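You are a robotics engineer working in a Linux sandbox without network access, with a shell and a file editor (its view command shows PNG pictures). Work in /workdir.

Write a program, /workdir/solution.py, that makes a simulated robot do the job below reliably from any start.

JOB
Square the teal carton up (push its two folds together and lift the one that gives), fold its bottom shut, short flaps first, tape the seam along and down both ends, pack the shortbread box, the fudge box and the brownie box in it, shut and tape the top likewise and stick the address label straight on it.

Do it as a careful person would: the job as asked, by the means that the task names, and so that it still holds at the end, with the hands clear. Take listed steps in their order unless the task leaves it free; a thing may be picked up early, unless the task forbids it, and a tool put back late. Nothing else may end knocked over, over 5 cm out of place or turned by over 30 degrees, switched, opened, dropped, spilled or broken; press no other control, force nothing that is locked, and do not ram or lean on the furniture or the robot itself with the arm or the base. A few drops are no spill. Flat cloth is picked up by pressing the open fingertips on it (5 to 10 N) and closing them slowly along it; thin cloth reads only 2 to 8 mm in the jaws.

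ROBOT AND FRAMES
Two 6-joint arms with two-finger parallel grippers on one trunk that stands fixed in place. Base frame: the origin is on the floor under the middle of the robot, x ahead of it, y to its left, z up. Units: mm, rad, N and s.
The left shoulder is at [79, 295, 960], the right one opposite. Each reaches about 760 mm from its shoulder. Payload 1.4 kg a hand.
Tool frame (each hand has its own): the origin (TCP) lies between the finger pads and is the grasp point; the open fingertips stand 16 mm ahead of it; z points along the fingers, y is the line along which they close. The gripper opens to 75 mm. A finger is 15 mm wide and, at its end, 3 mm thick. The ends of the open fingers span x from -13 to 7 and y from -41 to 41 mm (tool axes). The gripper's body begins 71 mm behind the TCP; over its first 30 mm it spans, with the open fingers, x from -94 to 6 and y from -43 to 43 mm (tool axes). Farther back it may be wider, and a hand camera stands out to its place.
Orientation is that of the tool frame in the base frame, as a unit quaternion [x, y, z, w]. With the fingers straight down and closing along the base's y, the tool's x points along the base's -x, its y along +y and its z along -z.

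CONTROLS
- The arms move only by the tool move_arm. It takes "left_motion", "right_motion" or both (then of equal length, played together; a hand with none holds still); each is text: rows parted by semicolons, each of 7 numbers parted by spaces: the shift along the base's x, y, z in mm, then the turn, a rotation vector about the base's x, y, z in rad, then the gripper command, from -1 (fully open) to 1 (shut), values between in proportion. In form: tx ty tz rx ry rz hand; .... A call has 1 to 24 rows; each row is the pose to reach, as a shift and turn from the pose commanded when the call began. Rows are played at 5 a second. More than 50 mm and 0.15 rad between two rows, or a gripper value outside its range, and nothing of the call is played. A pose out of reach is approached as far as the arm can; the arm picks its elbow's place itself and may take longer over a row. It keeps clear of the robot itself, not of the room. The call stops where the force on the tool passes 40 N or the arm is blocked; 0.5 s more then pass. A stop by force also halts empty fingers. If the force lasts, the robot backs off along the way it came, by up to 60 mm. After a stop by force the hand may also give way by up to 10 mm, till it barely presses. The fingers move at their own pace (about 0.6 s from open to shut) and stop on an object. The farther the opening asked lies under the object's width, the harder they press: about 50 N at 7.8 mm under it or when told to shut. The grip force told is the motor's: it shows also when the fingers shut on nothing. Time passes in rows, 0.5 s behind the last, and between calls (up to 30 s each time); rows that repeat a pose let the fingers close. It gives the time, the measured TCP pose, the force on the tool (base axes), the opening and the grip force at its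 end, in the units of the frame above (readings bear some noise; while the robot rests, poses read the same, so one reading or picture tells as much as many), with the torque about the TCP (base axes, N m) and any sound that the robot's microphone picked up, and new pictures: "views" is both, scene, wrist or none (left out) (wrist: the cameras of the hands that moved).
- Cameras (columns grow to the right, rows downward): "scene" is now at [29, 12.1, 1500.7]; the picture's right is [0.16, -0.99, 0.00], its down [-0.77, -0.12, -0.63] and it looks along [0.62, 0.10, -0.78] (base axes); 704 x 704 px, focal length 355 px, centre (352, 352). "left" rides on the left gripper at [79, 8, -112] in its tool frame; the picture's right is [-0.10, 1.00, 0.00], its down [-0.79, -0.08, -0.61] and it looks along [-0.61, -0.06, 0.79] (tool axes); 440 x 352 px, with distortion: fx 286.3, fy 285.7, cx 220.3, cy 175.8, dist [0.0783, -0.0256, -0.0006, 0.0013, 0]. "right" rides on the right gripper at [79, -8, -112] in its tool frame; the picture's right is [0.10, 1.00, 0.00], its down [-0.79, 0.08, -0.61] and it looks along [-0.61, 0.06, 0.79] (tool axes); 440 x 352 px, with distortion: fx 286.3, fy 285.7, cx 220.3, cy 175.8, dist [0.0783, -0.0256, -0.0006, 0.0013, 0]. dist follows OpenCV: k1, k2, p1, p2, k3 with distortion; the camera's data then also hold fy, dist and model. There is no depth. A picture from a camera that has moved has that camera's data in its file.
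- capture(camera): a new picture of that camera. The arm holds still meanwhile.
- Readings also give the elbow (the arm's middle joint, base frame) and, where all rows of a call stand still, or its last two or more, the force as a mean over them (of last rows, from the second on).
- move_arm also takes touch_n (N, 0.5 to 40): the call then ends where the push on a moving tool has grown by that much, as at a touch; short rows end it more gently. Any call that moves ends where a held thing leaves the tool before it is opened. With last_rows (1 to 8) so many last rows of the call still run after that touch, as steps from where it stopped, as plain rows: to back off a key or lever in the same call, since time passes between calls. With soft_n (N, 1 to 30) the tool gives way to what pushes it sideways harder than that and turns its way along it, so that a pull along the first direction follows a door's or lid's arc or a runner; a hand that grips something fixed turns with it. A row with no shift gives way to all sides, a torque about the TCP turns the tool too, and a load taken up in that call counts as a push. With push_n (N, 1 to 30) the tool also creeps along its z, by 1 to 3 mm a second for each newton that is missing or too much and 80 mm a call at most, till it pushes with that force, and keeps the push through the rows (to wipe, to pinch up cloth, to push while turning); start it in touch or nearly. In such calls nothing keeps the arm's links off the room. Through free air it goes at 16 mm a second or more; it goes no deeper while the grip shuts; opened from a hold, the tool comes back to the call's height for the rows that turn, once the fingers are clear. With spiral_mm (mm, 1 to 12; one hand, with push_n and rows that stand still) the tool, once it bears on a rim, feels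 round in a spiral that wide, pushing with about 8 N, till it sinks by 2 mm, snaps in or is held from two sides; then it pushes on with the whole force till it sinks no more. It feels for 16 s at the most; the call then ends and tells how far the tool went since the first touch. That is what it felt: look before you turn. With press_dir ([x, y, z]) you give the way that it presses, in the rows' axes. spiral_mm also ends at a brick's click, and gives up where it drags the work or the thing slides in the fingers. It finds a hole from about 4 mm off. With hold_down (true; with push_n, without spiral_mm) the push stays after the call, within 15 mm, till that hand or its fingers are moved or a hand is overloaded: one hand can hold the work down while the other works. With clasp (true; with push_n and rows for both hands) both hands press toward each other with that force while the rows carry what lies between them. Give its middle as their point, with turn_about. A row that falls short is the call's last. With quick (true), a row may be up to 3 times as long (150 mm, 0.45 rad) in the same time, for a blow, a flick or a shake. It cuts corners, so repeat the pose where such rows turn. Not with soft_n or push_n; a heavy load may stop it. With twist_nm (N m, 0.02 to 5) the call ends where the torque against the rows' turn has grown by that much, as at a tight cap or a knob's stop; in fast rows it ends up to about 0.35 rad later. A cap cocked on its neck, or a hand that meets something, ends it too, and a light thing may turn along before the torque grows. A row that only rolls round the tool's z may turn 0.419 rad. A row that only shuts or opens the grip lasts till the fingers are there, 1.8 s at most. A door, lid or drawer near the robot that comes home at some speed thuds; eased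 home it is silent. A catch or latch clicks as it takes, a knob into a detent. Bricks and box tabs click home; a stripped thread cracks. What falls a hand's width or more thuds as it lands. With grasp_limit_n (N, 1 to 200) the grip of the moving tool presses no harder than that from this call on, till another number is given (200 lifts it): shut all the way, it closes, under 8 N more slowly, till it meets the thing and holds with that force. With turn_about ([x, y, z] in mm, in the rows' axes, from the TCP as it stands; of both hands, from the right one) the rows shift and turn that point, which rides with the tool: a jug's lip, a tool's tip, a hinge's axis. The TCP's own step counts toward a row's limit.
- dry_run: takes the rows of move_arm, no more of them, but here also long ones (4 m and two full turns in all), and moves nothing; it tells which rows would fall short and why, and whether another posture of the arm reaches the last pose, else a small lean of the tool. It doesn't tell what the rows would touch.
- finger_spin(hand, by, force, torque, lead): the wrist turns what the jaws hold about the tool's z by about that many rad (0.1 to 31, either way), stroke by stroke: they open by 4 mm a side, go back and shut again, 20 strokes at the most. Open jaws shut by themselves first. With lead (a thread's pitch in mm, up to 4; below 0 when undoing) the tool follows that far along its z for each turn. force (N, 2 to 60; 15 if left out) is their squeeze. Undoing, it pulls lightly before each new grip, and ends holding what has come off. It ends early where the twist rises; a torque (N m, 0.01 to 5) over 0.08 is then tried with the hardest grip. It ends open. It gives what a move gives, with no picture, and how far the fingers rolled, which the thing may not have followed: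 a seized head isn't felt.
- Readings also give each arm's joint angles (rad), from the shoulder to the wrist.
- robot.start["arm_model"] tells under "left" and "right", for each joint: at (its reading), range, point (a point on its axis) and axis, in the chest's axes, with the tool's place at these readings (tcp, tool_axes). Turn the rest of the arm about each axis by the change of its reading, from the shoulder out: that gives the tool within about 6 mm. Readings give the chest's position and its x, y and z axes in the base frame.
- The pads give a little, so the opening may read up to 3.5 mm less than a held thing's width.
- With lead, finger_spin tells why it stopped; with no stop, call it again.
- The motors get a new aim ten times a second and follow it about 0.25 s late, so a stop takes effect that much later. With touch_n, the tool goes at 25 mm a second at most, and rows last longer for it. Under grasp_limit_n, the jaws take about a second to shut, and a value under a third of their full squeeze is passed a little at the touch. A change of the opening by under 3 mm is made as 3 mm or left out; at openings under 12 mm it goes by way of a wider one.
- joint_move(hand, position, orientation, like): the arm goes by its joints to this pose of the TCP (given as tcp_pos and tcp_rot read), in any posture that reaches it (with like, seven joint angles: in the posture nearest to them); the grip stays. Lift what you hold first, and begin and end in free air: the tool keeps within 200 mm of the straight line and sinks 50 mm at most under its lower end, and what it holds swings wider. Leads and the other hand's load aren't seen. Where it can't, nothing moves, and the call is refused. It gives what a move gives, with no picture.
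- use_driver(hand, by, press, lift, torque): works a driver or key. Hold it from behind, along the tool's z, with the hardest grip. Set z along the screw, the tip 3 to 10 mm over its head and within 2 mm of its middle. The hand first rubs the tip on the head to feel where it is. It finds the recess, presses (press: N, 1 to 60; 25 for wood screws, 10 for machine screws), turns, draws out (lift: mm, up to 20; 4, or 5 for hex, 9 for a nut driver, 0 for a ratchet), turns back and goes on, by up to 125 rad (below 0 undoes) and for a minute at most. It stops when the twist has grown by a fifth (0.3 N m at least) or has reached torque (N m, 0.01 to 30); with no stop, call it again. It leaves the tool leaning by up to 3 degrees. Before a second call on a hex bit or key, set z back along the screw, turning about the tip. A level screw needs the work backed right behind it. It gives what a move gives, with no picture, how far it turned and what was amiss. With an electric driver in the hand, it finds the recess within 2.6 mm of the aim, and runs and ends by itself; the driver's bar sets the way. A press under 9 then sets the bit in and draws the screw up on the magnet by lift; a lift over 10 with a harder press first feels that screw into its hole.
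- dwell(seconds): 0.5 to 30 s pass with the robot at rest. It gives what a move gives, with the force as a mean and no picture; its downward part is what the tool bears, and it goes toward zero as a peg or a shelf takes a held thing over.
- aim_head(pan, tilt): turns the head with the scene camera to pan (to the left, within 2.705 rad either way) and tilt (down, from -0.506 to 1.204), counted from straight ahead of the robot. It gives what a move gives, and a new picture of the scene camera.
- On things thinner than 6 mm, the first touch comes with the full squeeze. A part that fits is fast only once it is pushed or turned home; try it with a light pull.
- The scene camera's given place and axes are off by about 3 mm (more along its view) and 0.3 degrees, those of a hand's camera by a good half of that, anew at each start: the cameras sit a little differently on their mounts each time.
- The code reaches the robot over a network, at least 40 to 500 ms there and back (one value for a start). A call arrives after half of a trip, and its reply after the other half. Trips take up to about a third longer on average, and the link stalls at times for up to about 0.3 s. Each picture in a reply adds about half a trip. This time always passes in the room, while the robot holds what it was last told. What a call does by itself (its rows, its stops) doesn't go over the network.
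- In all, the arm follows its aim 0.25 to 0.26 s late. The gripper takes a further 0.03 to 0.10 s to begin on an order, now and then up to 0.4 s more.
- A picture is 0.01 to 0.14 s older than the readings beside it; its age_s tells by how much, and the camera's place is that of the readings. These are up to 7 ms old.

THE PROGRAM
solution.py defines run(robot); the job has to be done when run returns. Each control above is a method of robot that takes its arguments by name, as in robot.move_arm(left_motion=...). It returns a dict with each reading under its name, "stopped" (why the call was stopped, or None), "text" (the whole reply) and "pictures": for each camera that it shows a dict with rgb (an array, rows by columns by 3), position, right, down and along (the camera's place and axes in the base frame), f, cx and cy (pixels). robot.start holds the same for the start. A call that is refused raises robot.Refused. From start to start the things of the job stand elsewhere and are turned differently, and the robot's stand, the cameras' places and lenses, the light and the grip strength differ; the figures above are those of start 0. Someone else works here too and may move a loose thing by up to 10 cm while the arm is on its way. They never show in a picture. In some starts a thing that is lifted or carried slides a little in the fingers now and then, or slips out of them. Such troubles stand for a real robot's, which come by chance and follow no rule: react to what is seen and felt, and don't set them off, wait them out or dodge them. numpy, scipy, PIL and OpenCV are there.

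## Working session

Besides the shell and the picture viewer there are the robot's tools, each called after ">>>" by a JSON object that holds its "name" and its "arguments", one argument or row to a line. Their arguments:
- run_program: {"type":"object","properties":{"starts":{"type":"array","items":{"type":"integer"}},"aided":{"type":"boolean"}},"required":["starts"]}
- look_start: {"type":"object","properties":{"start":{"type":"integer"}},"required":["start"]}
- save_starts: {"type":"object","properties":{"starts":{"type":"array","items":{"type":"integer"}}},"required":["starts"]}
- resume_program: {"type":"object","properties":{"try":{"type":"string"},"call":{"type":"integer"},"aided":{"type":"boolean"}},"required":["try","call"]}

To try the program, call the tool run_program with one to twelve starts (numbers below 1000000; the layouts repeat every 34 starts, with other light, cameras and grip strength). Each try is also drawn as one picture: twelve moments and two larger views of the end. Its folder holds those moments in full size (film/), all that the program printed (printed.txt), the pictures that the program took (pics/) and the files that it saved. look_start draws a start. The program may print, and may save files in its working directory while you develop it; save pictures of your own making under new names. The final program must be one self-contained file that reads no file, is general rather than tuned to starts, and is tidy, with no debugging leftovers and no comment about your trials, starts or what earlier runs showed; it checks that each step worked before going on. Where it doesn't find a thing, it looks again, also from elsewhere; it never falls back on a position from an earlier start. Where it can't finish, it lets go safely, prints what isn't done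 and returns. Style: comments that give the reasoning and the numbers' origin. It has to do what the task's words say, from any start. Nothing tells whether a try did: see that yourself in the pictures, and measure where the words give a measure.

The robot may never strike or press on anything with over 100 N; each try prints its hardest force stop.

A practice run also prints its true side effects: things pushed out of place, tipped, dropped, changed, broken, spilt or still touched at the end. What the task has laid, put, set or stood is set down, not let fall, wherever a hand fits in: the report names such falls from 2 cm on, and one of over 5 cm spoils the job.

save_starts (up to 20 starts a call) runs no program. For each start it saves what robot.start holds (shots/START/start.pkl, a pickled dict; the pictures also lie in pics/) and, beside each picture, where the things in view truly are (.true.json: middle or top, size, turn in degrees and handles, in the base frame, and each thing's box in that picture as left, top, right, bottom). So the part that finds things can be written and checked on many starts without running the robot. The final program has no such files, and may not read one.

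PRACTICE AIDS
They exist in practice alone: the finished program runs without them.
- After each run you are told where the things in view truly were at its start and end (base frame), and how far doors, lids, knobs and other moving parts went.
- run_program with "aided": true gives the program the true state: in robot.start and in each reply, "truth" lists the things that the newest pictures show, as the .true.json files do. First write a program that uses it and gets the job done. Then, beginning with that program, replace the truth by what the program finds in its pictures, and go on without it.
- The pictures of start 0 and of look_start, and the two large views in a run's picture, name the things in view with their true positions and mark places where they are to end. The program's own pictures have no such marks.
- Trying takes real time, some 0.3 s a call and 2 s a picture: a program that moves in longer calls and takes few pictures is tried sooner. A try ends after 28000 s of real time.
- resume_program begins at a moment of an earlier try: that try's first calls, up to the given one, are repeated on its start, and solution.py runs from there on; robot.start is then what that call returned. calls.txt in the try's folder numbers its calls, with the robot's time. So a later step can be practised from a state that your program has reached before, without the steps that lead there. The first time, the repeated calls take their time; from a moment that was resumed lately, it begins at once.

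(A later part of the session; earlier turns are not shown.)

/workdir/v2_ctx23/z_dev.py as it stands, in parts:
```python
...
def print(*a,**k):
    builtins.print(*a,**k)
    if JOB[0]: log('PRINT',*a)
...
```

View /workdir/runs/127_start303/film.png

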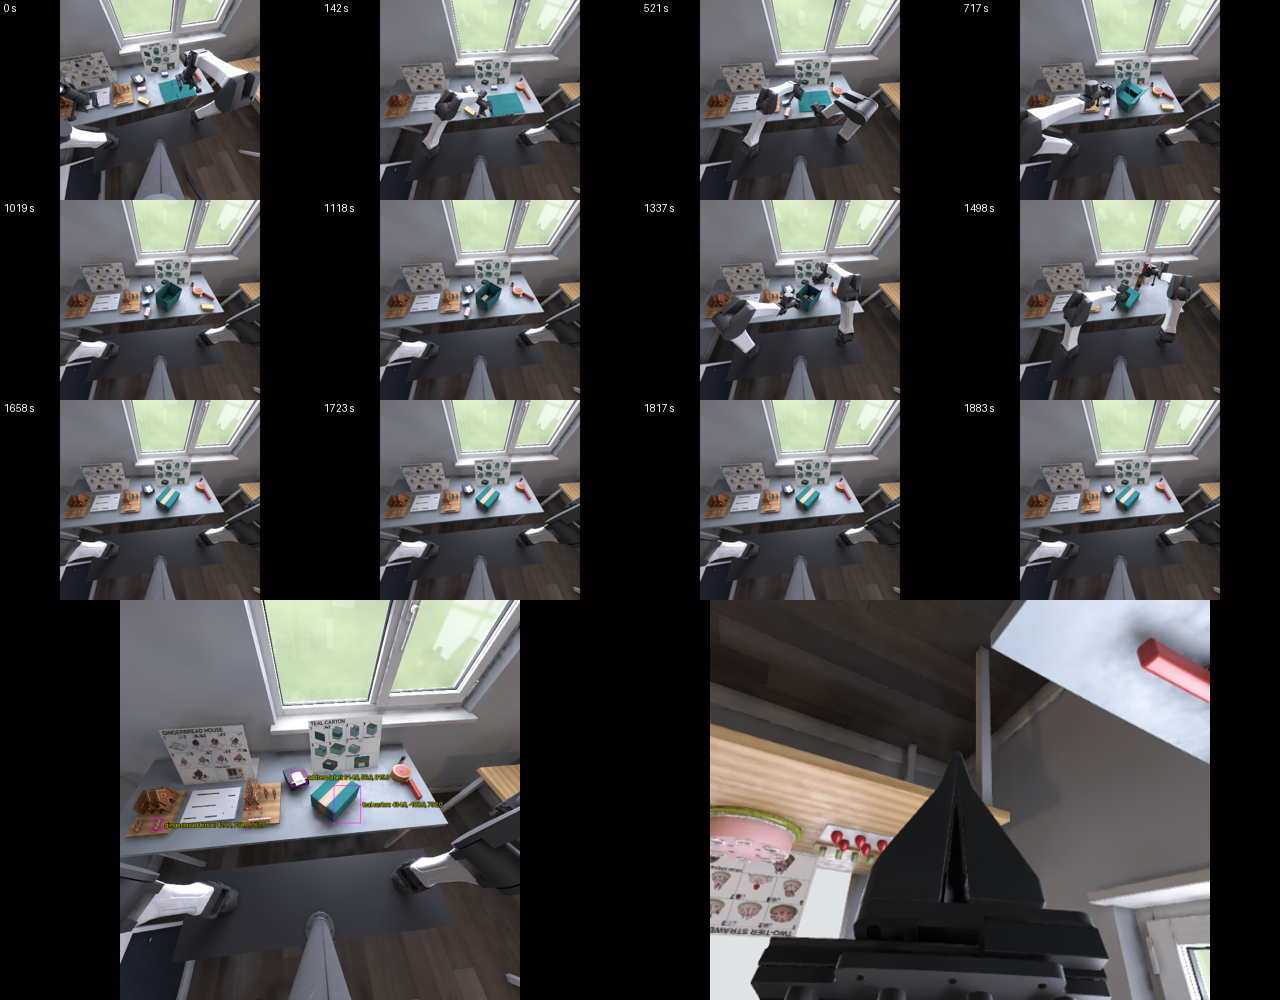

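```bash
cd /workdir; cat tmp/sweep.py; cat v2/z_dev.py; cat tmp/mk.sh
```

```text
"""planning-only run of the Job on the layouts: perfect arms, believed = true"""
import sys,traceback
exec(open('/workdir/tmp/lib2.py').read())
class Fake:
    def __init__(s,n):
        s.start=pickle.load(open(f'/workdir/shots/{n}/start.pkl','rb')); s.t=0
        s.P={h:(vec(s.start[h+'_tcp_pos']),Rotation.from_quat(s.start[h+'_tcp_rot']).as_matrix(),-1) for h in SIDE}
    def rep(s):
        r={'stopped':None,'text':'heard rip'}
        for h,(p,R,g) in s.P.items():
            q,_=inverse(h,p+16*R[:,2],R); k=SIDE[h]
            if s.arms and s.arms.pending.get(h) is not None: q=s.arms.pending[h]
            r.update({h+'_tcp_pos':p,h+'_tcp_rot':Rotation.from_matrix(R).as_quat(),h+'_grip_width':37.5*(1-g),h+'_joint angles':[-k*q[0],q[1],0,q[2],q[3],k*q[4]+np.pi/2,-k*q[5]]})
        return r
    arms=None
    def move_arm(s,**kw):
        for h in SIDE:
            if h+'_motion' in kw:
                rows=kw[h+'_motion'].split(';'); v=vec([float(x) for x in rows[-1].split()]); p,R,g=s.P[h]; s.P[h]=(p+v[:3],from_vector(v[3:6])@R,v[6])
        s.t+=0.8+len(rows)/5
        return s.rep()
    def __getattr__(s,k): return lambda **kw:s.rep()
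_play=Arms.play
def play(s,rows,o): s.pending={**getattr(s,'pending',{}),**{h:solve(h,[r[-1][3]])[0][0] for h,r in rows.items()}}; s.robot.arms=s; _play(s,rows,o)
Arms.play=play
LOG=[]
def spy(name,pick):
    f=globals()[name]
    def g(*a,**k):
        r=f(*a,**k); m=pick(r,a)
        if m is not None: LOG.append((name[5:9],m))
        return r
    globals()[name]=g
mn=lambda m:int(np.min(m))
spy('plan_pry',lambda r,a:mn(r[1])); spy('plan_swing',lambda r,a:mn(r[2])); spy('plan_bend',lambda r,a:mn(r[2])); spy('plan_short',lambda r,a:mn(r[1])); spy('plan_lay_down',lambda r,a:mn(r[1])); spy('plan_upright',lambda r,a:r[0][0]+str(mn(r[2]))+' '+I(r[3]*(1,57,100))); spy('plan_steady',lambda r,a:mn(r[1]))
spy('plan_rake',lambda r,a:'%d,%d'%(mn(r[2]),57*r[1][0])); spy('plan_pack',lambda r,a:mn(r[2])); spy('plan_press',lambda r,a:mn(r[1])); spy('plan_slide',lambda r,a:'%d'%mn(r[1])); spy('plan_label',lambda r,a:mn(r[2])); spy('plan_pivot',lambda r,a:mn(r[1]))
spy('plan_relay',lambda r,a:r and '%s%s>%s:%d'%(a[1][0],r[1][0].upper(),I(r[4].middle[:2]),r[0]))
FL=['']
class Dry(Job):
    def make_room(s): f=s.flat; FL[0]=I([*f.middle[:2],57.3*f.yaw])+' gun '+I(s.places['tape gun'][:2])+'>'+I(s.gun_work*(1,1,57))+' gap %d'%min(footprint(f).gap(b) for b in solid('tape gun',s.gun_work)); Job.make_room(s)
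    def setup(s,n):
        C,B=layout(n); T=LAY[n]; s.edge=T['swirl lollipop']['centre'][0]-158+6; s.c=C; yn=T['swirl lollipop']['centre'][1]-463; yn=yn-60*(yn%50!=45)
        s.true={k:vec(*B[k].middle[:2],azimuth(B[k].R[:,0])) for k in BOXES}; t=T['address label']; s.true['label']=vec(*t['centre'][:2],rad(t['yaw']+90))
        rng=np.random.default_rng(n); s.true['tape gun']=vec(s.edge+220,min(yn-373+rng.uniform(-15,15),C.y-365),rad(5+rng.uniform(-12,12))); s.places['tray']=vec(s.edge+220,yn+463,0); s.yn=yn
    def find_flat(s): travel(s.arms,[UNKNOWN],**REST)
    def calibrate(s,v,blocks,near):
        for h in HANDS:
            for k in calibration_keys(h,s.c,blocks,near) if FULL else []: s.reach(blocks,**{h:k})
    def locate(s,name):
        p=s.places.pop(name,None); p=s.true[name] if p is None else p
        s.park(blocks=[UNKNOWN])
        if FULL: s.look_at(*p[:2],LOOKS[name][2],200+1.2*LOOKS[name][3])
        s.places[name]=p
    def see_tumbled(s,*st):
        s.park(blocks=[b for c in st for b in c.blocks()]); s.look_at(*st[0].middle[:2],110,380,[vec(29,12,1500)],[b for c in st for b in c.blocks()]); s.see_carton()
    def look_again(s,*a): pass
    def carton_unmoved(s): pass
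    def hold(s,*a,**k): pass
    def see_label(s): s.see_carton(); return label_place(s.c)
    def see_carton(s,*st):
        st=st or [s.c]; s.park(blocks=[b for c in st for b in c.blocks()]); s.c=st[0]
    def pry_flap(s):
        keys=plan_pry(s.c,s.things())[0]; s.reach(**{h:k[0] for h,k in keys.items()}); s.arms.move(**{h:k[1:] for h,k in keys.items()}); s.c=with_flap(s.c,RAISED); s.see_carton()
    def attempt(s,step,*a,**k): return step(*a)
Eyes.look=lambda s,c='scene':None
stands_up=lambda *a:0; taped=lambda *a:True; find=lambda *a:[]; fit_carton=lambda v,c,*a:(c,1)
args=sys.argv[1:]; FULL='full' in args; upto=int(([a[2:] for a in args if a.startswith('to')]+[99])[0])
for n in [int(a) for a in args if a.isdigit()]:
    LOG.clear(); job=Dry(Fake(n)); job.setup(n); t=time.time(); end='ok'
    try:
        for i,(name,step) in enumerate(job.steps()[:upto]): step(); LOG.append(('|',''))
    except Trouble as e: end='FAIL %s %s'%(e,[(f.name,f.lineno) for f in traceback.extract_tb(e.__traceback__)][1:-1])
    print(n,'e%d y%d'%(job.edge,job.yn),I(job.station[:2]),FL,' '.join('%s%s'%(a if a!='rela' else '',b) for a,b in LOG if a=='|' or not isinstance(b,int) or b<12 or a=='pres'),end,'%ds/%ds'%(job.arms.robot.t,time.time()-t),flush=True)

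import pickle,traceback,builtins
from scipy.optimize import least_squares
np.set_printoptions(precision=2,suppress=True,linewidth=170)
I=lambda v: ','.join('%d'%round(x) for x in np.ravel(v))
MARK=None; UPTO=99
LOGF=open('log.txt','a'); JOB=[None]; LOOKED=[]; TRUTH={}
def log(*a): builtins.print('%d'%JOB[0].arms.robot.n,*a,file=LOGF,flush=True)
class Count:
    def __init__(s,r,n=0): s.r=r; s.n=n; s.start=r.start; s.Refused=r.Refused
    def __getattr__(s,k):
        def f(**kw):
            s.n+=1; r=getattr(s.r,k)(**kw); h=[l for l in r['text'].splitlines() if l.startswith('heard')]
            if h and 'rip' not in h[0] or r.get('stopped'): log('   !',r.get('stopped'),*h)
            for l in r['text'].splitlines():
                if 'leant' in l or 'out of reach' in l: log('   !',l[:150])
            if r.get('truth') is not None and k=='capture': TRUTH.clear(); TRUTH.update({t['name']:t for t in r['truth']})
            return r
        return f
CLS={'Key':Key,'Block':Block,'Carton':Carton}
def pack(o):
    if isinstance(o,dict): return {k:pack(v) for k,v in o.items()}
    if isinstance(o,list): return [pack(v) for v in o]
    if type(o).__name__ in CLS: return ('@',type(o).__name__,vars(o))
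    return o
def unpack(o):
    if isinstance(o,dict): return {k:unpack(v) for k,v in o.items()}
    if isinstance(o,list): return [unpack(v) for v in o]
    if isinstance(o,tuple) and len(o)==3 and isinstance(o[0],str) and o[0]=='@': x=object.__new__(CLS[o[1]]); x.__dict__.update(o[2]); return x
    return o
def state(job):
    return pack({'arms':{k:v for k,v in vars(job.arms).items() if k not in('robot','reading')},'job':{k:v for k,v in vars(job).items() if k not in('arms','eyes','view')},'error':job.eyes.error,'reading':{k:v for k,v in job.arms.reading.items() if k.startswith(('left_','right_'))}})
OPP={'front':'back','back':'front','left':'right','right':'left'}
def true_carton(T,c0):
    out=[]
    for swap in (0,1):
        c=c0.but(); P={}; name=lambda w: OPP[w] if swap else w
        for n,t in T.items():
            w=n.split()
            if not n.startswith('teal carton') or 'centre' not in t: continue
            if n.endswith('flap'): k=(TOP if w[3]=='top' else BOTTOM),name(w[2]); c.flaps[k]=rad(t['now']); P[k]=t['centre']
            elif n.endswith('wall'): c.shear=rad(180-t['now'] if w[2]=='back' else t['now']); P[name(w[2])]=t['centre']
            elif n=='teal carton': P[name('front')]=t['centre']
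        def res(v):
            B=c.but(x=v[0],y=v[1],yaw=v[2]).panels()
            return np.r_[np.ravel([B[k].middle[:2]-p[:2] for k,p in P.items()]),0.01*(v[0]-c0.x),0.01*(v[1]-c0.y),3*(v[2]-c0.yaw)]
        r=least_squares(res,[c.x,c.y,c.yaw]); out.append((r.cost+50*abs(r.x[2]-c0.yaw),c.but(x=r.x[0],y=r.x[1],yaw=r.x[2])))
    return min(out,key=lambda o:o[0])[1]
def true_pose(T,c0):
    c=Carton(0,0,0,0,np.pi/2); P={}
    for n,t in T.items():
        w=n.split()
        if not n.startswith('teal carton') or 'centre' not in t: continue
        if n.endswith('flap'): k=(TOP if w[3]=='top' else BOTTOM),OPP[w[2]]; c.flaps[k]=rad(t['now']); P[k]=t['centre']
        elif n.endswith('wall'): P[OPP[w[2]]]=t['centre']
        elif n=='teal carton': P['back']=t['centre']
    if len(P)<3: return None
    B=c.own_panels(); a=vec([B[k].middle-c.rise/2 for k in P]); b=vec(list(P.values()))
    r,e=Rotation.align_vectors(b-b.mean(0),a-a.mean(0)); R=r.as_matrix()
    return b.mean(0)-R@a.mean(0),R,'%d/%.0f'%(len(P),e)
def tell(c):
    e=upper_end(c); return '%s y%.0f t%d s%.0f f%s'%(I(c.middle[:2]),np.degrees(c.yaw),c.turns,np.degrees(c.shear),I(np.degrees([c.flaps[e if c.turns%2 else BOTTOM,w] for w in WALLS])))
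def true_place(name):
    T=TRUTH
    if name in BOXES and name in T: return I([*T[name]['centre'],T[name]['yaw'],T[name].get('tilt',0)])
    if name=='label' and 'address label' in T: t=T['address label']; return I([*t['centre'],t['yaw']+90])
    if name=='tape gun' and 'red tape gun' in T: t=T['red tape gun']; return I([*(vec(t['centre'])+spin(2,rad(t['yaw']))@(GUN_CENTRE-vec(-141,46,0))),t['yaw']])
def wrapf(owner,name,after=None,before=None):
    f=getattr(owner,name) if owner else globals()[name]
    def g(*a,**k):
        if before: before(*a,**k)
        r=f(*a,**k)
        if after: after(r,*a,**k)
        return r
    setattr(owner,name,g) if owner else globals().__setitem__(name,g)
def looked(v,eyes,cam='scene'):
    LOOKED.append(dict(n=eyes.arms.robot.n,cam=cam,truth=dict(TRUTH),state=pickle.dumps(state(JOB[0])),pic={k:(cv2.imencode('.png',np.asarray(x))[1] if k=='rgb' else x) for k,x in eyes.arms.reading['pictures'][cam].items()}))
    pickle.dump(LOOKED[-1],open('look_%04d.pkl'%LOOKED[-1]['n'],'wb')); LOOKED.clear()
wrapf(Eyes,'look',looked)
wrapf(Eyes,'calibrate',lambda r,e,*a: log('calib',tell(r[0]),'true',tell(true_carton(TRUTH,r[0])),I(100*r[1]),e.error['scene'][:3].round(1),*[np.degrees(e.arms.zero[h]).round(1) for h in HANDS]))
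wrapf(None,'fit_carton',lambda r,v,c,span,turn: log('  carton',span,'%.2f'%r[1],tell(r[0]),'true',tell(true_carton(TRUTH,r[0]))))
wrapf(None,'fit',lambda r,v,m,around,span,turn: span in(20,30,40) and log('  fit',v.camera,span,I([*r[0][:2],np.degrees(r[0][2])]),'%.2f %.2f'%(r[1],v.coverage(m(*r[0])))))
placed=lambda name: name in JOB[0].places and I([*JOB[0].places[name][:2],np.degrees(JOB[0].places[name][2])])
wrapf(Job,'locate',lambda r,j,name: log('locate',name,placed(name),'true',true_place(name)))
wrapf(Job,'look_again',lambda r,j,h,name,*a: log('again',h,name,placed(name),'true',true_place(name)))
wrapf(Job,'hold',before=lambda j,h,w,what,**k: log('  hold',what,j.arms.opening(h)))
wrapf(Job,'see_label',lambda r,j: log('label',I([*r.middle[:2],np.degrees(azimuth(r.R[:,0]))]),'carton',tell(j.c),'true',true_place('label')))
wrapf(None,'taped',lambda r,v,c: log('taped',r,*[I([100*v.amount('teal',[lid(c)+tape_axes(c)@vec(x+dx,y,0) for dx in (-15,0,15) for y in ys]) for ys in ((-8,0,8),(-52,-44,44,52))]) for x in (-80,0,80)]))
wrapf(None,'stands_up',lambda r,v,c: log('  stands %.2f'%r))
wrapf(Job,'run_tape',lambda r,j: log('strip good',r))
wrapf(Roller,'go',lambda r,s,x,z,p,*a,**k: log('  roll %d,%d,%d'%(x,z,np.degrees(p)),I(s.place()),*[l[6:] for l in s.arms.reading['text'].splitlines() if l.startswith('heard')]))
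for nm in 'slide_flat draw_nearer relay pry_flap swing lay_down stand_upright stand centre bend fold_short pivot_gun take_gun put_back shut_long run_tape pack_box take_label let_go'.split():
    if hasattr(Job,nm): wrapf(Job,nm,before=lambda j,*a,nm=nm: log(nm.upper(),*[x for x in a if isinstance(x,str)]))
for nm,pick in dict(plan_pry=lambda r:I(r[1]),plan_slide=lambda r:I(r[1]),plan_swing=lambda r:(I(np.degrees(r[0][:5])),r[1],I(r[2])),plan_pivot=lambda r:I(r[1]),plan_bend=lambda r:(r[0],I(r[2])),plan_short=lambda r:I(r[1]),plan_lay_down=lambda r:I(r[1]),plan_upright=lambda r:(r[0],I(r[2]),r[3]),plan_steady=lambda r:I(r[1]),plan_rake=lambda r:(r[0],r[1],I(r[2])),plan_pack=lambda r:(r[0],I(r[2])),plan_label=lambda r:(r[0],I(r[2])),plan_relay=lambda r:r and (int(r[0]),r[1],r[2],r[3].round(2).tolist(),I(r[4].middle))).items():
    wrapf(None,nm,lambda r,*a,nm=nm,pick=pick,**k: log('  ',nm,pick(r)))
VERB=[0]
wrapf(Job,'run_tape',before=lambda j: log('  seam tip',I(j.arms.pose('left')[0]-j.arms.goal['left'].p),j.arms.opening('left'),j.arms.goal['left'].width))
def moved(r,arms,*a,**k):
    if VERB[0]:
        for h in HANDS:
            if h in k: g=arms.goal[h]; p,R=arms.pose(h); log('     ',h,'goal',I(g.p),'miss',I(p-g.p),I(np.degrees(to_vector(R@g.R.T))),'F',I(g.force),'w',arms.opening(h))
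        if VERB[0]>1:
            JOB[0].eyes.look(); P=true_pose(TRUTH,JOB[0].c)
            log('        true',P and (I(P[0]),'yaw %d roll %d turn %d'%tuple(np.degrees([azimuth(P[1][:,0]),np.arcsin(P[1][2,0]),np.arctan2(-P[1][2,1],P[1][2,2])])),P[2],[I((arms.pose(h)[0]-P[0])@P[1]) for h in HANDS]))
wrapf(Arms,'move',moved)
wrapf(Job,'see_tumbled',lambda r,j,*a,**k: log('tumbled',tell(j.c)))
wrapf(Job,'let_go',before=lambda *a:VERB.__setitem__(0,0))
wrapf(None,'short_state',lambda r,c,h,tip: log('     ',h[0],I([np.degrees(r[0]),r[1]]),I(JOB[0].arms.goal[h].force)))
def print(*a,**k):
    builtins.print(*a,**k)
    if JOB[0]: log('PRINT',*a)
def run(robot):
    first=0
    if MARK is None: job=Job(Count(robot))
    else:
        n,first,st=pickle.loads(MARK); st=unpack(st); r=Count(robot,n); r.start={**st['reading'],**robot.start}
        job=Job(r); job.arms.__dict__.update(st['arms']); job.__dict__.update(st['job']); job.eyes.error=st['error']
    JOB[0]=job; done=[]
    if MARK is not None:
        if job.flat is None and first<3: job.choose_places()
        if job.corner is None: job.corner=vec(job.edge,job.places['tape gun'][1]-70)
        if norm(job.arms.goal['left'].p-REST['left'].p)+norm(job.arms.goal['right'].p-REST['right'].p)<2: job.view=job.eyes.look()
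        else: job.park(); job.view=job.eyes.look()
    try:
        if 'prelude' in globals(): prelude(job)
        for i,(name,step) in enumerate(job.steps()):
            if first<=i<UPTO:
                log('=====',i,name,job.arms.reading.get('clock')); step(); done.append('%d:%d'%(i+1,job.arms.robot.n))
                pickle.dump((job.arms.robot.n,i+1,state(job)),open('mark_%d.pkl'%(i+1),'wb'))
    except Exception as e:
        print('TROUBLE',repr(e),[(f.name,f.lineno) for f in traceback.extract_tb(e.__traceback__) if f.name not in('g','<lambda>','run','attempt')])
    print(*done)
    job.arms.robot.aim_head(pan=0,tilt=-0.5)
#!/bin/bash
# mk.sh [upto] [markfile] [extra]
cd /workdir; cat v2/[a-h]_*.py v2/z_dev.py $3 > solution.py
echo "UPTO=${1:-99}" >> solution.py
if [ -n "$2" ]; then python3 -c "print('MARK=%r'%open('$2','rb').read())" >> solution.py; fi
python3 -m py_compile solution.py
```

```bash
cd /workdir; python3 - <<'E'
import cv2,numpy as np
def g(r,n): return cv2.imread('runs/127_start%s/pics/%s.png'%(r,n))
def sc(r,n): return cv2.resize(g(r,n+'_scene')[170:390,200:475],(440,352))
def lab(i,t): cv2.putText(i,t,(4,18),0,.6,(0,0,255),2); return i
import os
print([f for f in sorted(os.listdir('runs/127_start306/pics')) if f.endswith('png')][20:75])
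ims=[lab(sc(302,'125'),'302/125'),lab(g(302,'135_left'),'135'),lab(g(302,'143_left'),'143'),lab(sc(306,'358'),'306/358'),lab(g(306,'367_left'),'367'),lab(g(306,'376_left'),'376'),lab(g(306,'386_left'),'386'),lab(g(306,'395_left'),'395'),lab(sc(306,'398'),'398')]
cv2.imwrite('tmp/s.png',np.vstack([np.hstack(ims[i:i+3]) for i in (0,3,6)]))
E
```

```text
['055_scene.png', '059_left.png', '063_scene.png', '065_right.png', '069_left.png', '072_left.png', '076_left.png', '080_left.png', '085_right.png', '089_right.png', '093_right.png', '096_right.png', '099_scene.png', '100_scene.png', '103_right.png', '111_scene.png', '119_scene.png', '122_left.png', '130_left.png', '132_scene.png', '135_right.png', '171_scene.png', '173_scene.png', '185_scene.png', '191_scene.png', '193_scene.png', '204_scene.png', '206_scene.png', '216_scene.png', '219_scene.png', '232_scene.png', '234_scene.png', '239_scene.png', '241_scene.png', '252_scene.png', '255_scene.png', '266_scene.png', '268_right.png', '275_left.png', '279_scene.png', '326_scene.png', '328_scene.png', '336_scene.png', '339_right.png', '342_scene.png', '345_scene.png', '352_scene.png', '355_right.png', '358_scene.png', '360_left.png', '367_left.png', '369_left.png', '376_left.png', '379_left.png', '386_left.png']
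```

View /workdir/tmp/s.png

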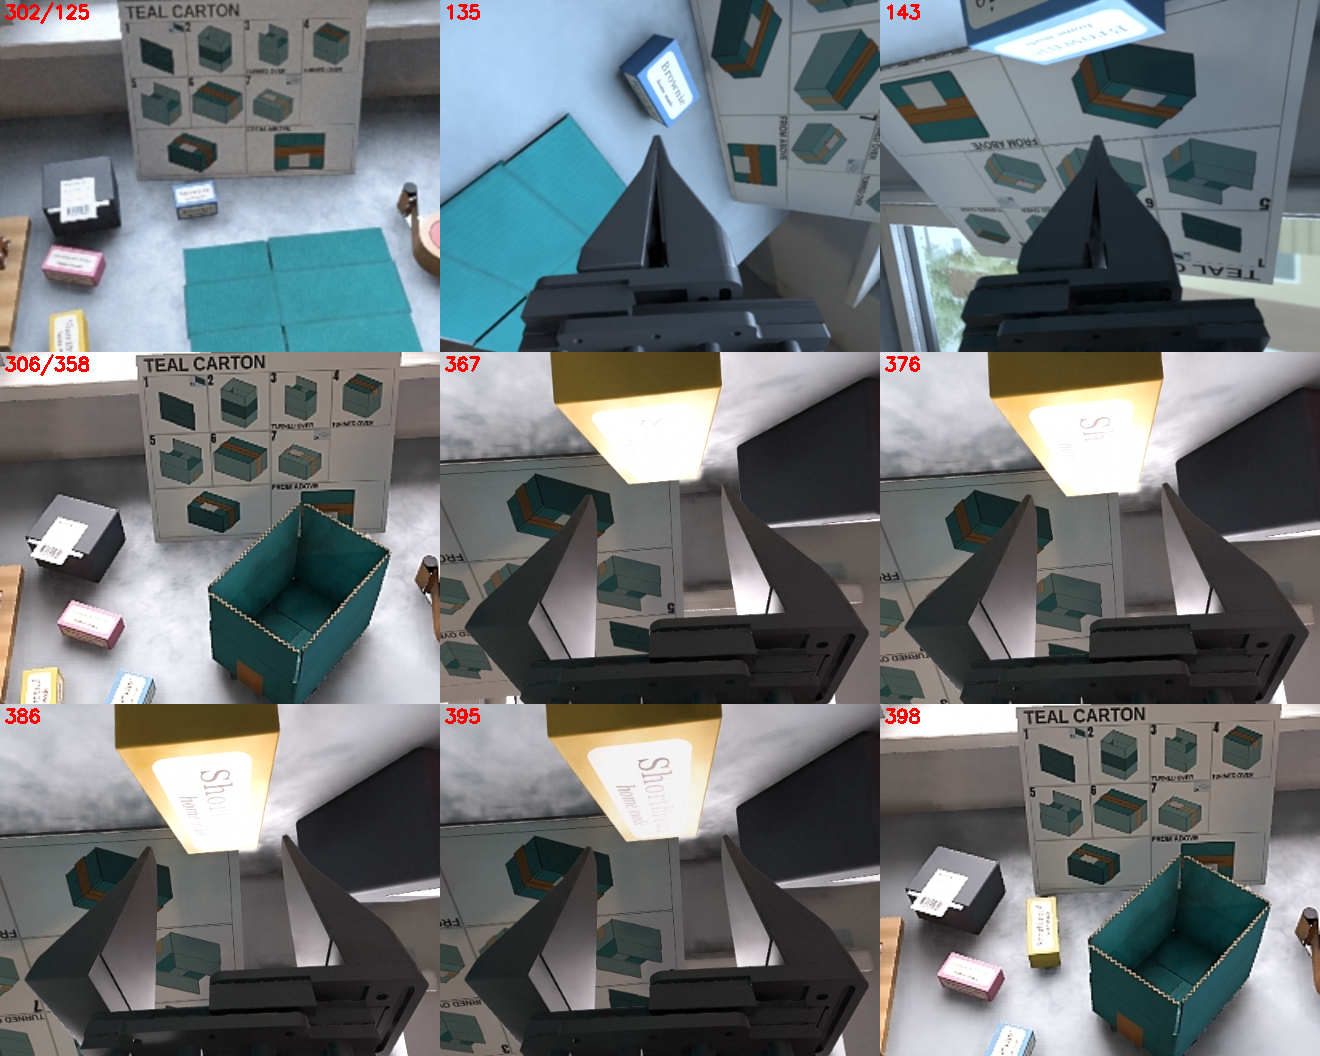

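```bash
cd /workdir; wc -l v2/*.py solution.py; cmp solution.py tmp/solution_127.py && echo same; ls runs | tail -15
```

```text
   199 v2/a_geo.py
   355 v2/b_arms.py
    37 v2/c1.py
   137 v2/c_things.py
   473 v2/d_eyes.py
   372 v2/e_steps.py
   252 v2/f_tape.py
   125 v2/g_pack.py
   888 v2/h_job.py
    15 v2/i_run.py
     5 v2/r1.py
    17 v2/r2.py
     6 v2/r3.py
    11 v2/r4.py
    20 v2/r5.py
    12 v2/r6.py
    12 v2/r7.py
    20 v2/r8.py
    15 v2/r9.py
    83 v2/x_dev.py
   130 v2/y1.py
    90 v2/y2.py
   133 v2/z_dev.py
  2816 solution.py
  6223 total
same
126_start278
126_start283
126_start292
127_start300
127_start301
127_start302
127_start303
127_start304
127_start305
127_start306
127_start307
127_start308
127_start309
127_start310
127_start311
```

```bash
cd /workdir; cat v2/g_pack.py
```

```text
# ----------------------------------------------------------------- packing

SLOTS = {'shortbread box': (28, 39, rad(14)), 'fudge box': (47, -24, 0), 'brownie box': (52, -24, 0)}
GRIP_DEPTH = 14.0  # fingertips under a box's top: any deeper and the wrist would come between the flaps


def box_key(box, way, along, pitch, width=0.0, depth=None):
    """The jaws across a box, so far from its middle; way says toward which end the camera points."""
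    ahead, up = way * box.R[:, 0], box.R[:, 2]
    R = axes(ahead * np.sin(pitch) - up * np.cos(pitch), x=ahead)
    return Key(box.middle + along * ahead + (box.size[2] / 2 - (depth or box.size[2] - 13)) * up, R, width)


def box_held(box, key):
    """Balls that cover a box in the hand."""
    points = [box.at(x, y, 0) for x in np.linspace(-1, 1, 4) * (box.size[0] / 2 - 12) for y in (-12, 12)]
    return np.column_stack([(points - key.p) @ key.R, np.full(8, box.size[2] / 2)])


def slot(c, name, end):
    """A box's place in the carton. All lie flat, since the short flaps are bent down to 38 mm over the floor.

    The fingers thicken by 16 degrees, so the first box is leant to get it near the far wall.
    """
    along, across, lean = SLOTS[name]
    length, size = c.R[:, 0], vec(BOXES[name])
    middle = c.middle + end * along * length + across * cross(Z, length)
    middle[2] = TABLE + 2 * CARD + size[2] / 2 + 25 * lean + 1
    return Block(middle, spin(2, c.yaw) @ spin(0, lean), size)


def pack_keys(c, name, end, out, pitch):
    """Down between the flaps, the fingertips so far out from the carton's middle toward the camera's side."""
    place, length, width = slot(c, name, end), c.R[:, 0], cross(Z, c.R[:, 0])
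    key = pack_grip(place, name, end, out, pitch, 0)
    lengthwise, across = [((c.middle - place.middle) @ a) * a for a in (length, width)]
    entry = from_vector(rad(16) * length) @ spin(2, c.yaw) @ place.R.T @ key.R  # the wrist can't point straight down so high
    return [key.but(178 * Z + 0.4 * lengthwise + 0.7 * across, R=entry), key.but(120 * Z + 0.1 * lengthwise + 0.6 * across),
            key.but(85 * Z + 0.5 * across), key.but(50 * Z), key]


def pack_grip(box, name, way, out, pitch, width=75.0):
    return box_key(box, way, out - SLOTS[name][0], pitch, width, GRIP_DEPTH)


def plan_pack(c, box, name, ends, things):
    def margins(way, v):
        grip = pack_grip(box, name, way[0], *v)
        return np.r_[rate({'right': [grip, grip.but(45 * Z)]}, things + c.blocks()),
                     rate({'right': pack_keys(c, name, way[1], *v)[::2]}, things), 40 - abs(v[0] - 40)]
    return best_of(margins, [((take, end), [40, 0.27], [36, 0.22], [50, 0.36]) for take in (1, -1) for end in ends], 25)


def pick_key(box, way, along, pitch, skew, lean):
    """A far box is taken askew; it turns into the jaws as they shut."""
    key = box_key(box, way, along, pitch, 75)
    return key.but(R=spin(2, skew) @ from_vector(lean * box.R[:, 0]) @ key.R)


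def plan_pick(hand, box, things):
    """The best grip on a box, as nearly square as reach allows."""
    def margins(way, v):
        grip = pick_key(box, way, *v)
        room = rate({hand: [grip, grip.but(50 * Z)]}, things, spare=60) - (7, 0, 0, 0)  # a second look may put the box farther off
        return np.r_[room, 45 - 15 * abs(v[1]), 45 - 2 * abs(v[0] - 12 * v[1])]
    for skew, lean in ((0, 0), (0.2, 0), (0.38, 0.08)):
        choices = [(way, [12 * pitch, pitch, s, t], [-18, -0.87, -skew, -lean], [18, 0.7, skew, lean])
                   for way in (1, -1) for pitch in (-0.8, -0.3, 0.3, 0.7) for s in {-skew, skew} for t in {-lean, lean}]
        plan = best_of(margins, choices, 40, 2)
        if plan[2].min() > 15:
            break
    return plan


def rake_keys(box, turn, dip):
    """The fingertips reach just over a box's far edge; their slanting backs then wedge it along."""
    k = np.argmax(abs(box.R[0, :2]))
    ahead = box.R[:, k] * np.sign(box.R[0, k])
    z = heading(azimuth(ahead) + turn, dip)
    R = axes(z, y=cross(Z, z))
    edge = box.middle + box.size[k] / 2 * ahead + box.size[2] / 2 * Z - 7 * R[:, 0]
    way = (-20, 45, 0), (8, 8, 0), (7, -8, 1), (-10, -12, 1.5), (-45, -12, 1.5), (-30, 5, 0), (-30, 45, 0)
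    return [Key(edge + x * ahead + z * Z, R, max(0, 30 - 60 * abs(turn)), force * R[:, 0]) for x, z, force in way]


def plan_rake(box, things):
    def margins(hand, v):
        return np.r_[rate({hand: rake_keys(box, *v)[:5:2]}, things, spare=25) + (0, 15, 0, 0), 30 * v[1], 30 - 30 * abs(v[0])]
    return best_of(margins, [(hand, [-0.3 * SIDE[hand], 0.6], [-0.6, 0.5], [0.6, 1.2]) for hand in HANDS], 60)


def room_at(hand, keys, blocks):
    """For each of many keys, the least margin of the open hand there and 45 mm higher."""
    margins = []
    for up in (0, 45):
        q, room = inverse(hand, vec([k.p for k in keys]) + up * Z, vec([k.R for k in keys]))
        balls = arm_balls(hand, q, np.full(len(q), 75.0))
        margins += [100 * room] + [(b.distance(balls) - RADII).min(1) for b in blocks + BODY]
    return np.min(margins, 0)


def plan_spot(box, name, hand, grip, now, later, corner, keep_clear):
    """Where to put a box down among the blocks that are there now; if possible where it can later be taken for packing."""
    spots = [Block((x, y, box.middle[2]), spin(2, yaw), box.size) for x in np.arange(corner[0] + 30, 660, 20)
             for y in np.arange(corner[1] + 40, 330, 20) for yaw in rad(np.arange(0, 360, 20))]
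    outline = vec([[spot.at(x, y, 0) for x in np.linspace(-0.5, 0.5, 4) * box.size[0] for y in (-26, 26)] for spot in spots])
    room = np.min([b.distance(outline).min(1) - 8 for b in now + keep_clear] + [(outline[..., :2] - corner).min((1, 2)) + 10], 0)
    spots, room = [s for s, r in zip(spots, room) if r > 0], room[room > 0]
    put = np.minimum(room + 4, room_at(hand, [box_key(spot, *grip) for spot in spots], now))
    take = np.maximum(*[room_at('right', [pack_grip(spot, name, way, 40, 0.25) for spot in spots], later) for way in (1, -1)])
    worth = np.minimum(put, 25) + 5 * np.minimum(put - 8, 0) + np.clip(take, -30, 25) + 0.02 * np.minimum(room, 80)
    return spots[worth.argmax()], worth.max()


def plan_relay(box, name, now, *where):
    """Hand, grip and new place for a box; None if neither hand gets hold of it."""
    plans = []
    for hand in HANDS:
        way, v, margin = plan_pick(hand, box, now)
        if margin.min() > 0:
            spot, worth = plan_spot(box, name, hand, (way, *v[:2]), now, *where)
            plans.append((worth + 2 * min(margin.min(), 20), hand, way, v, spot))
    return max(plans, key=lambda plan: plan[0], default=None)
```

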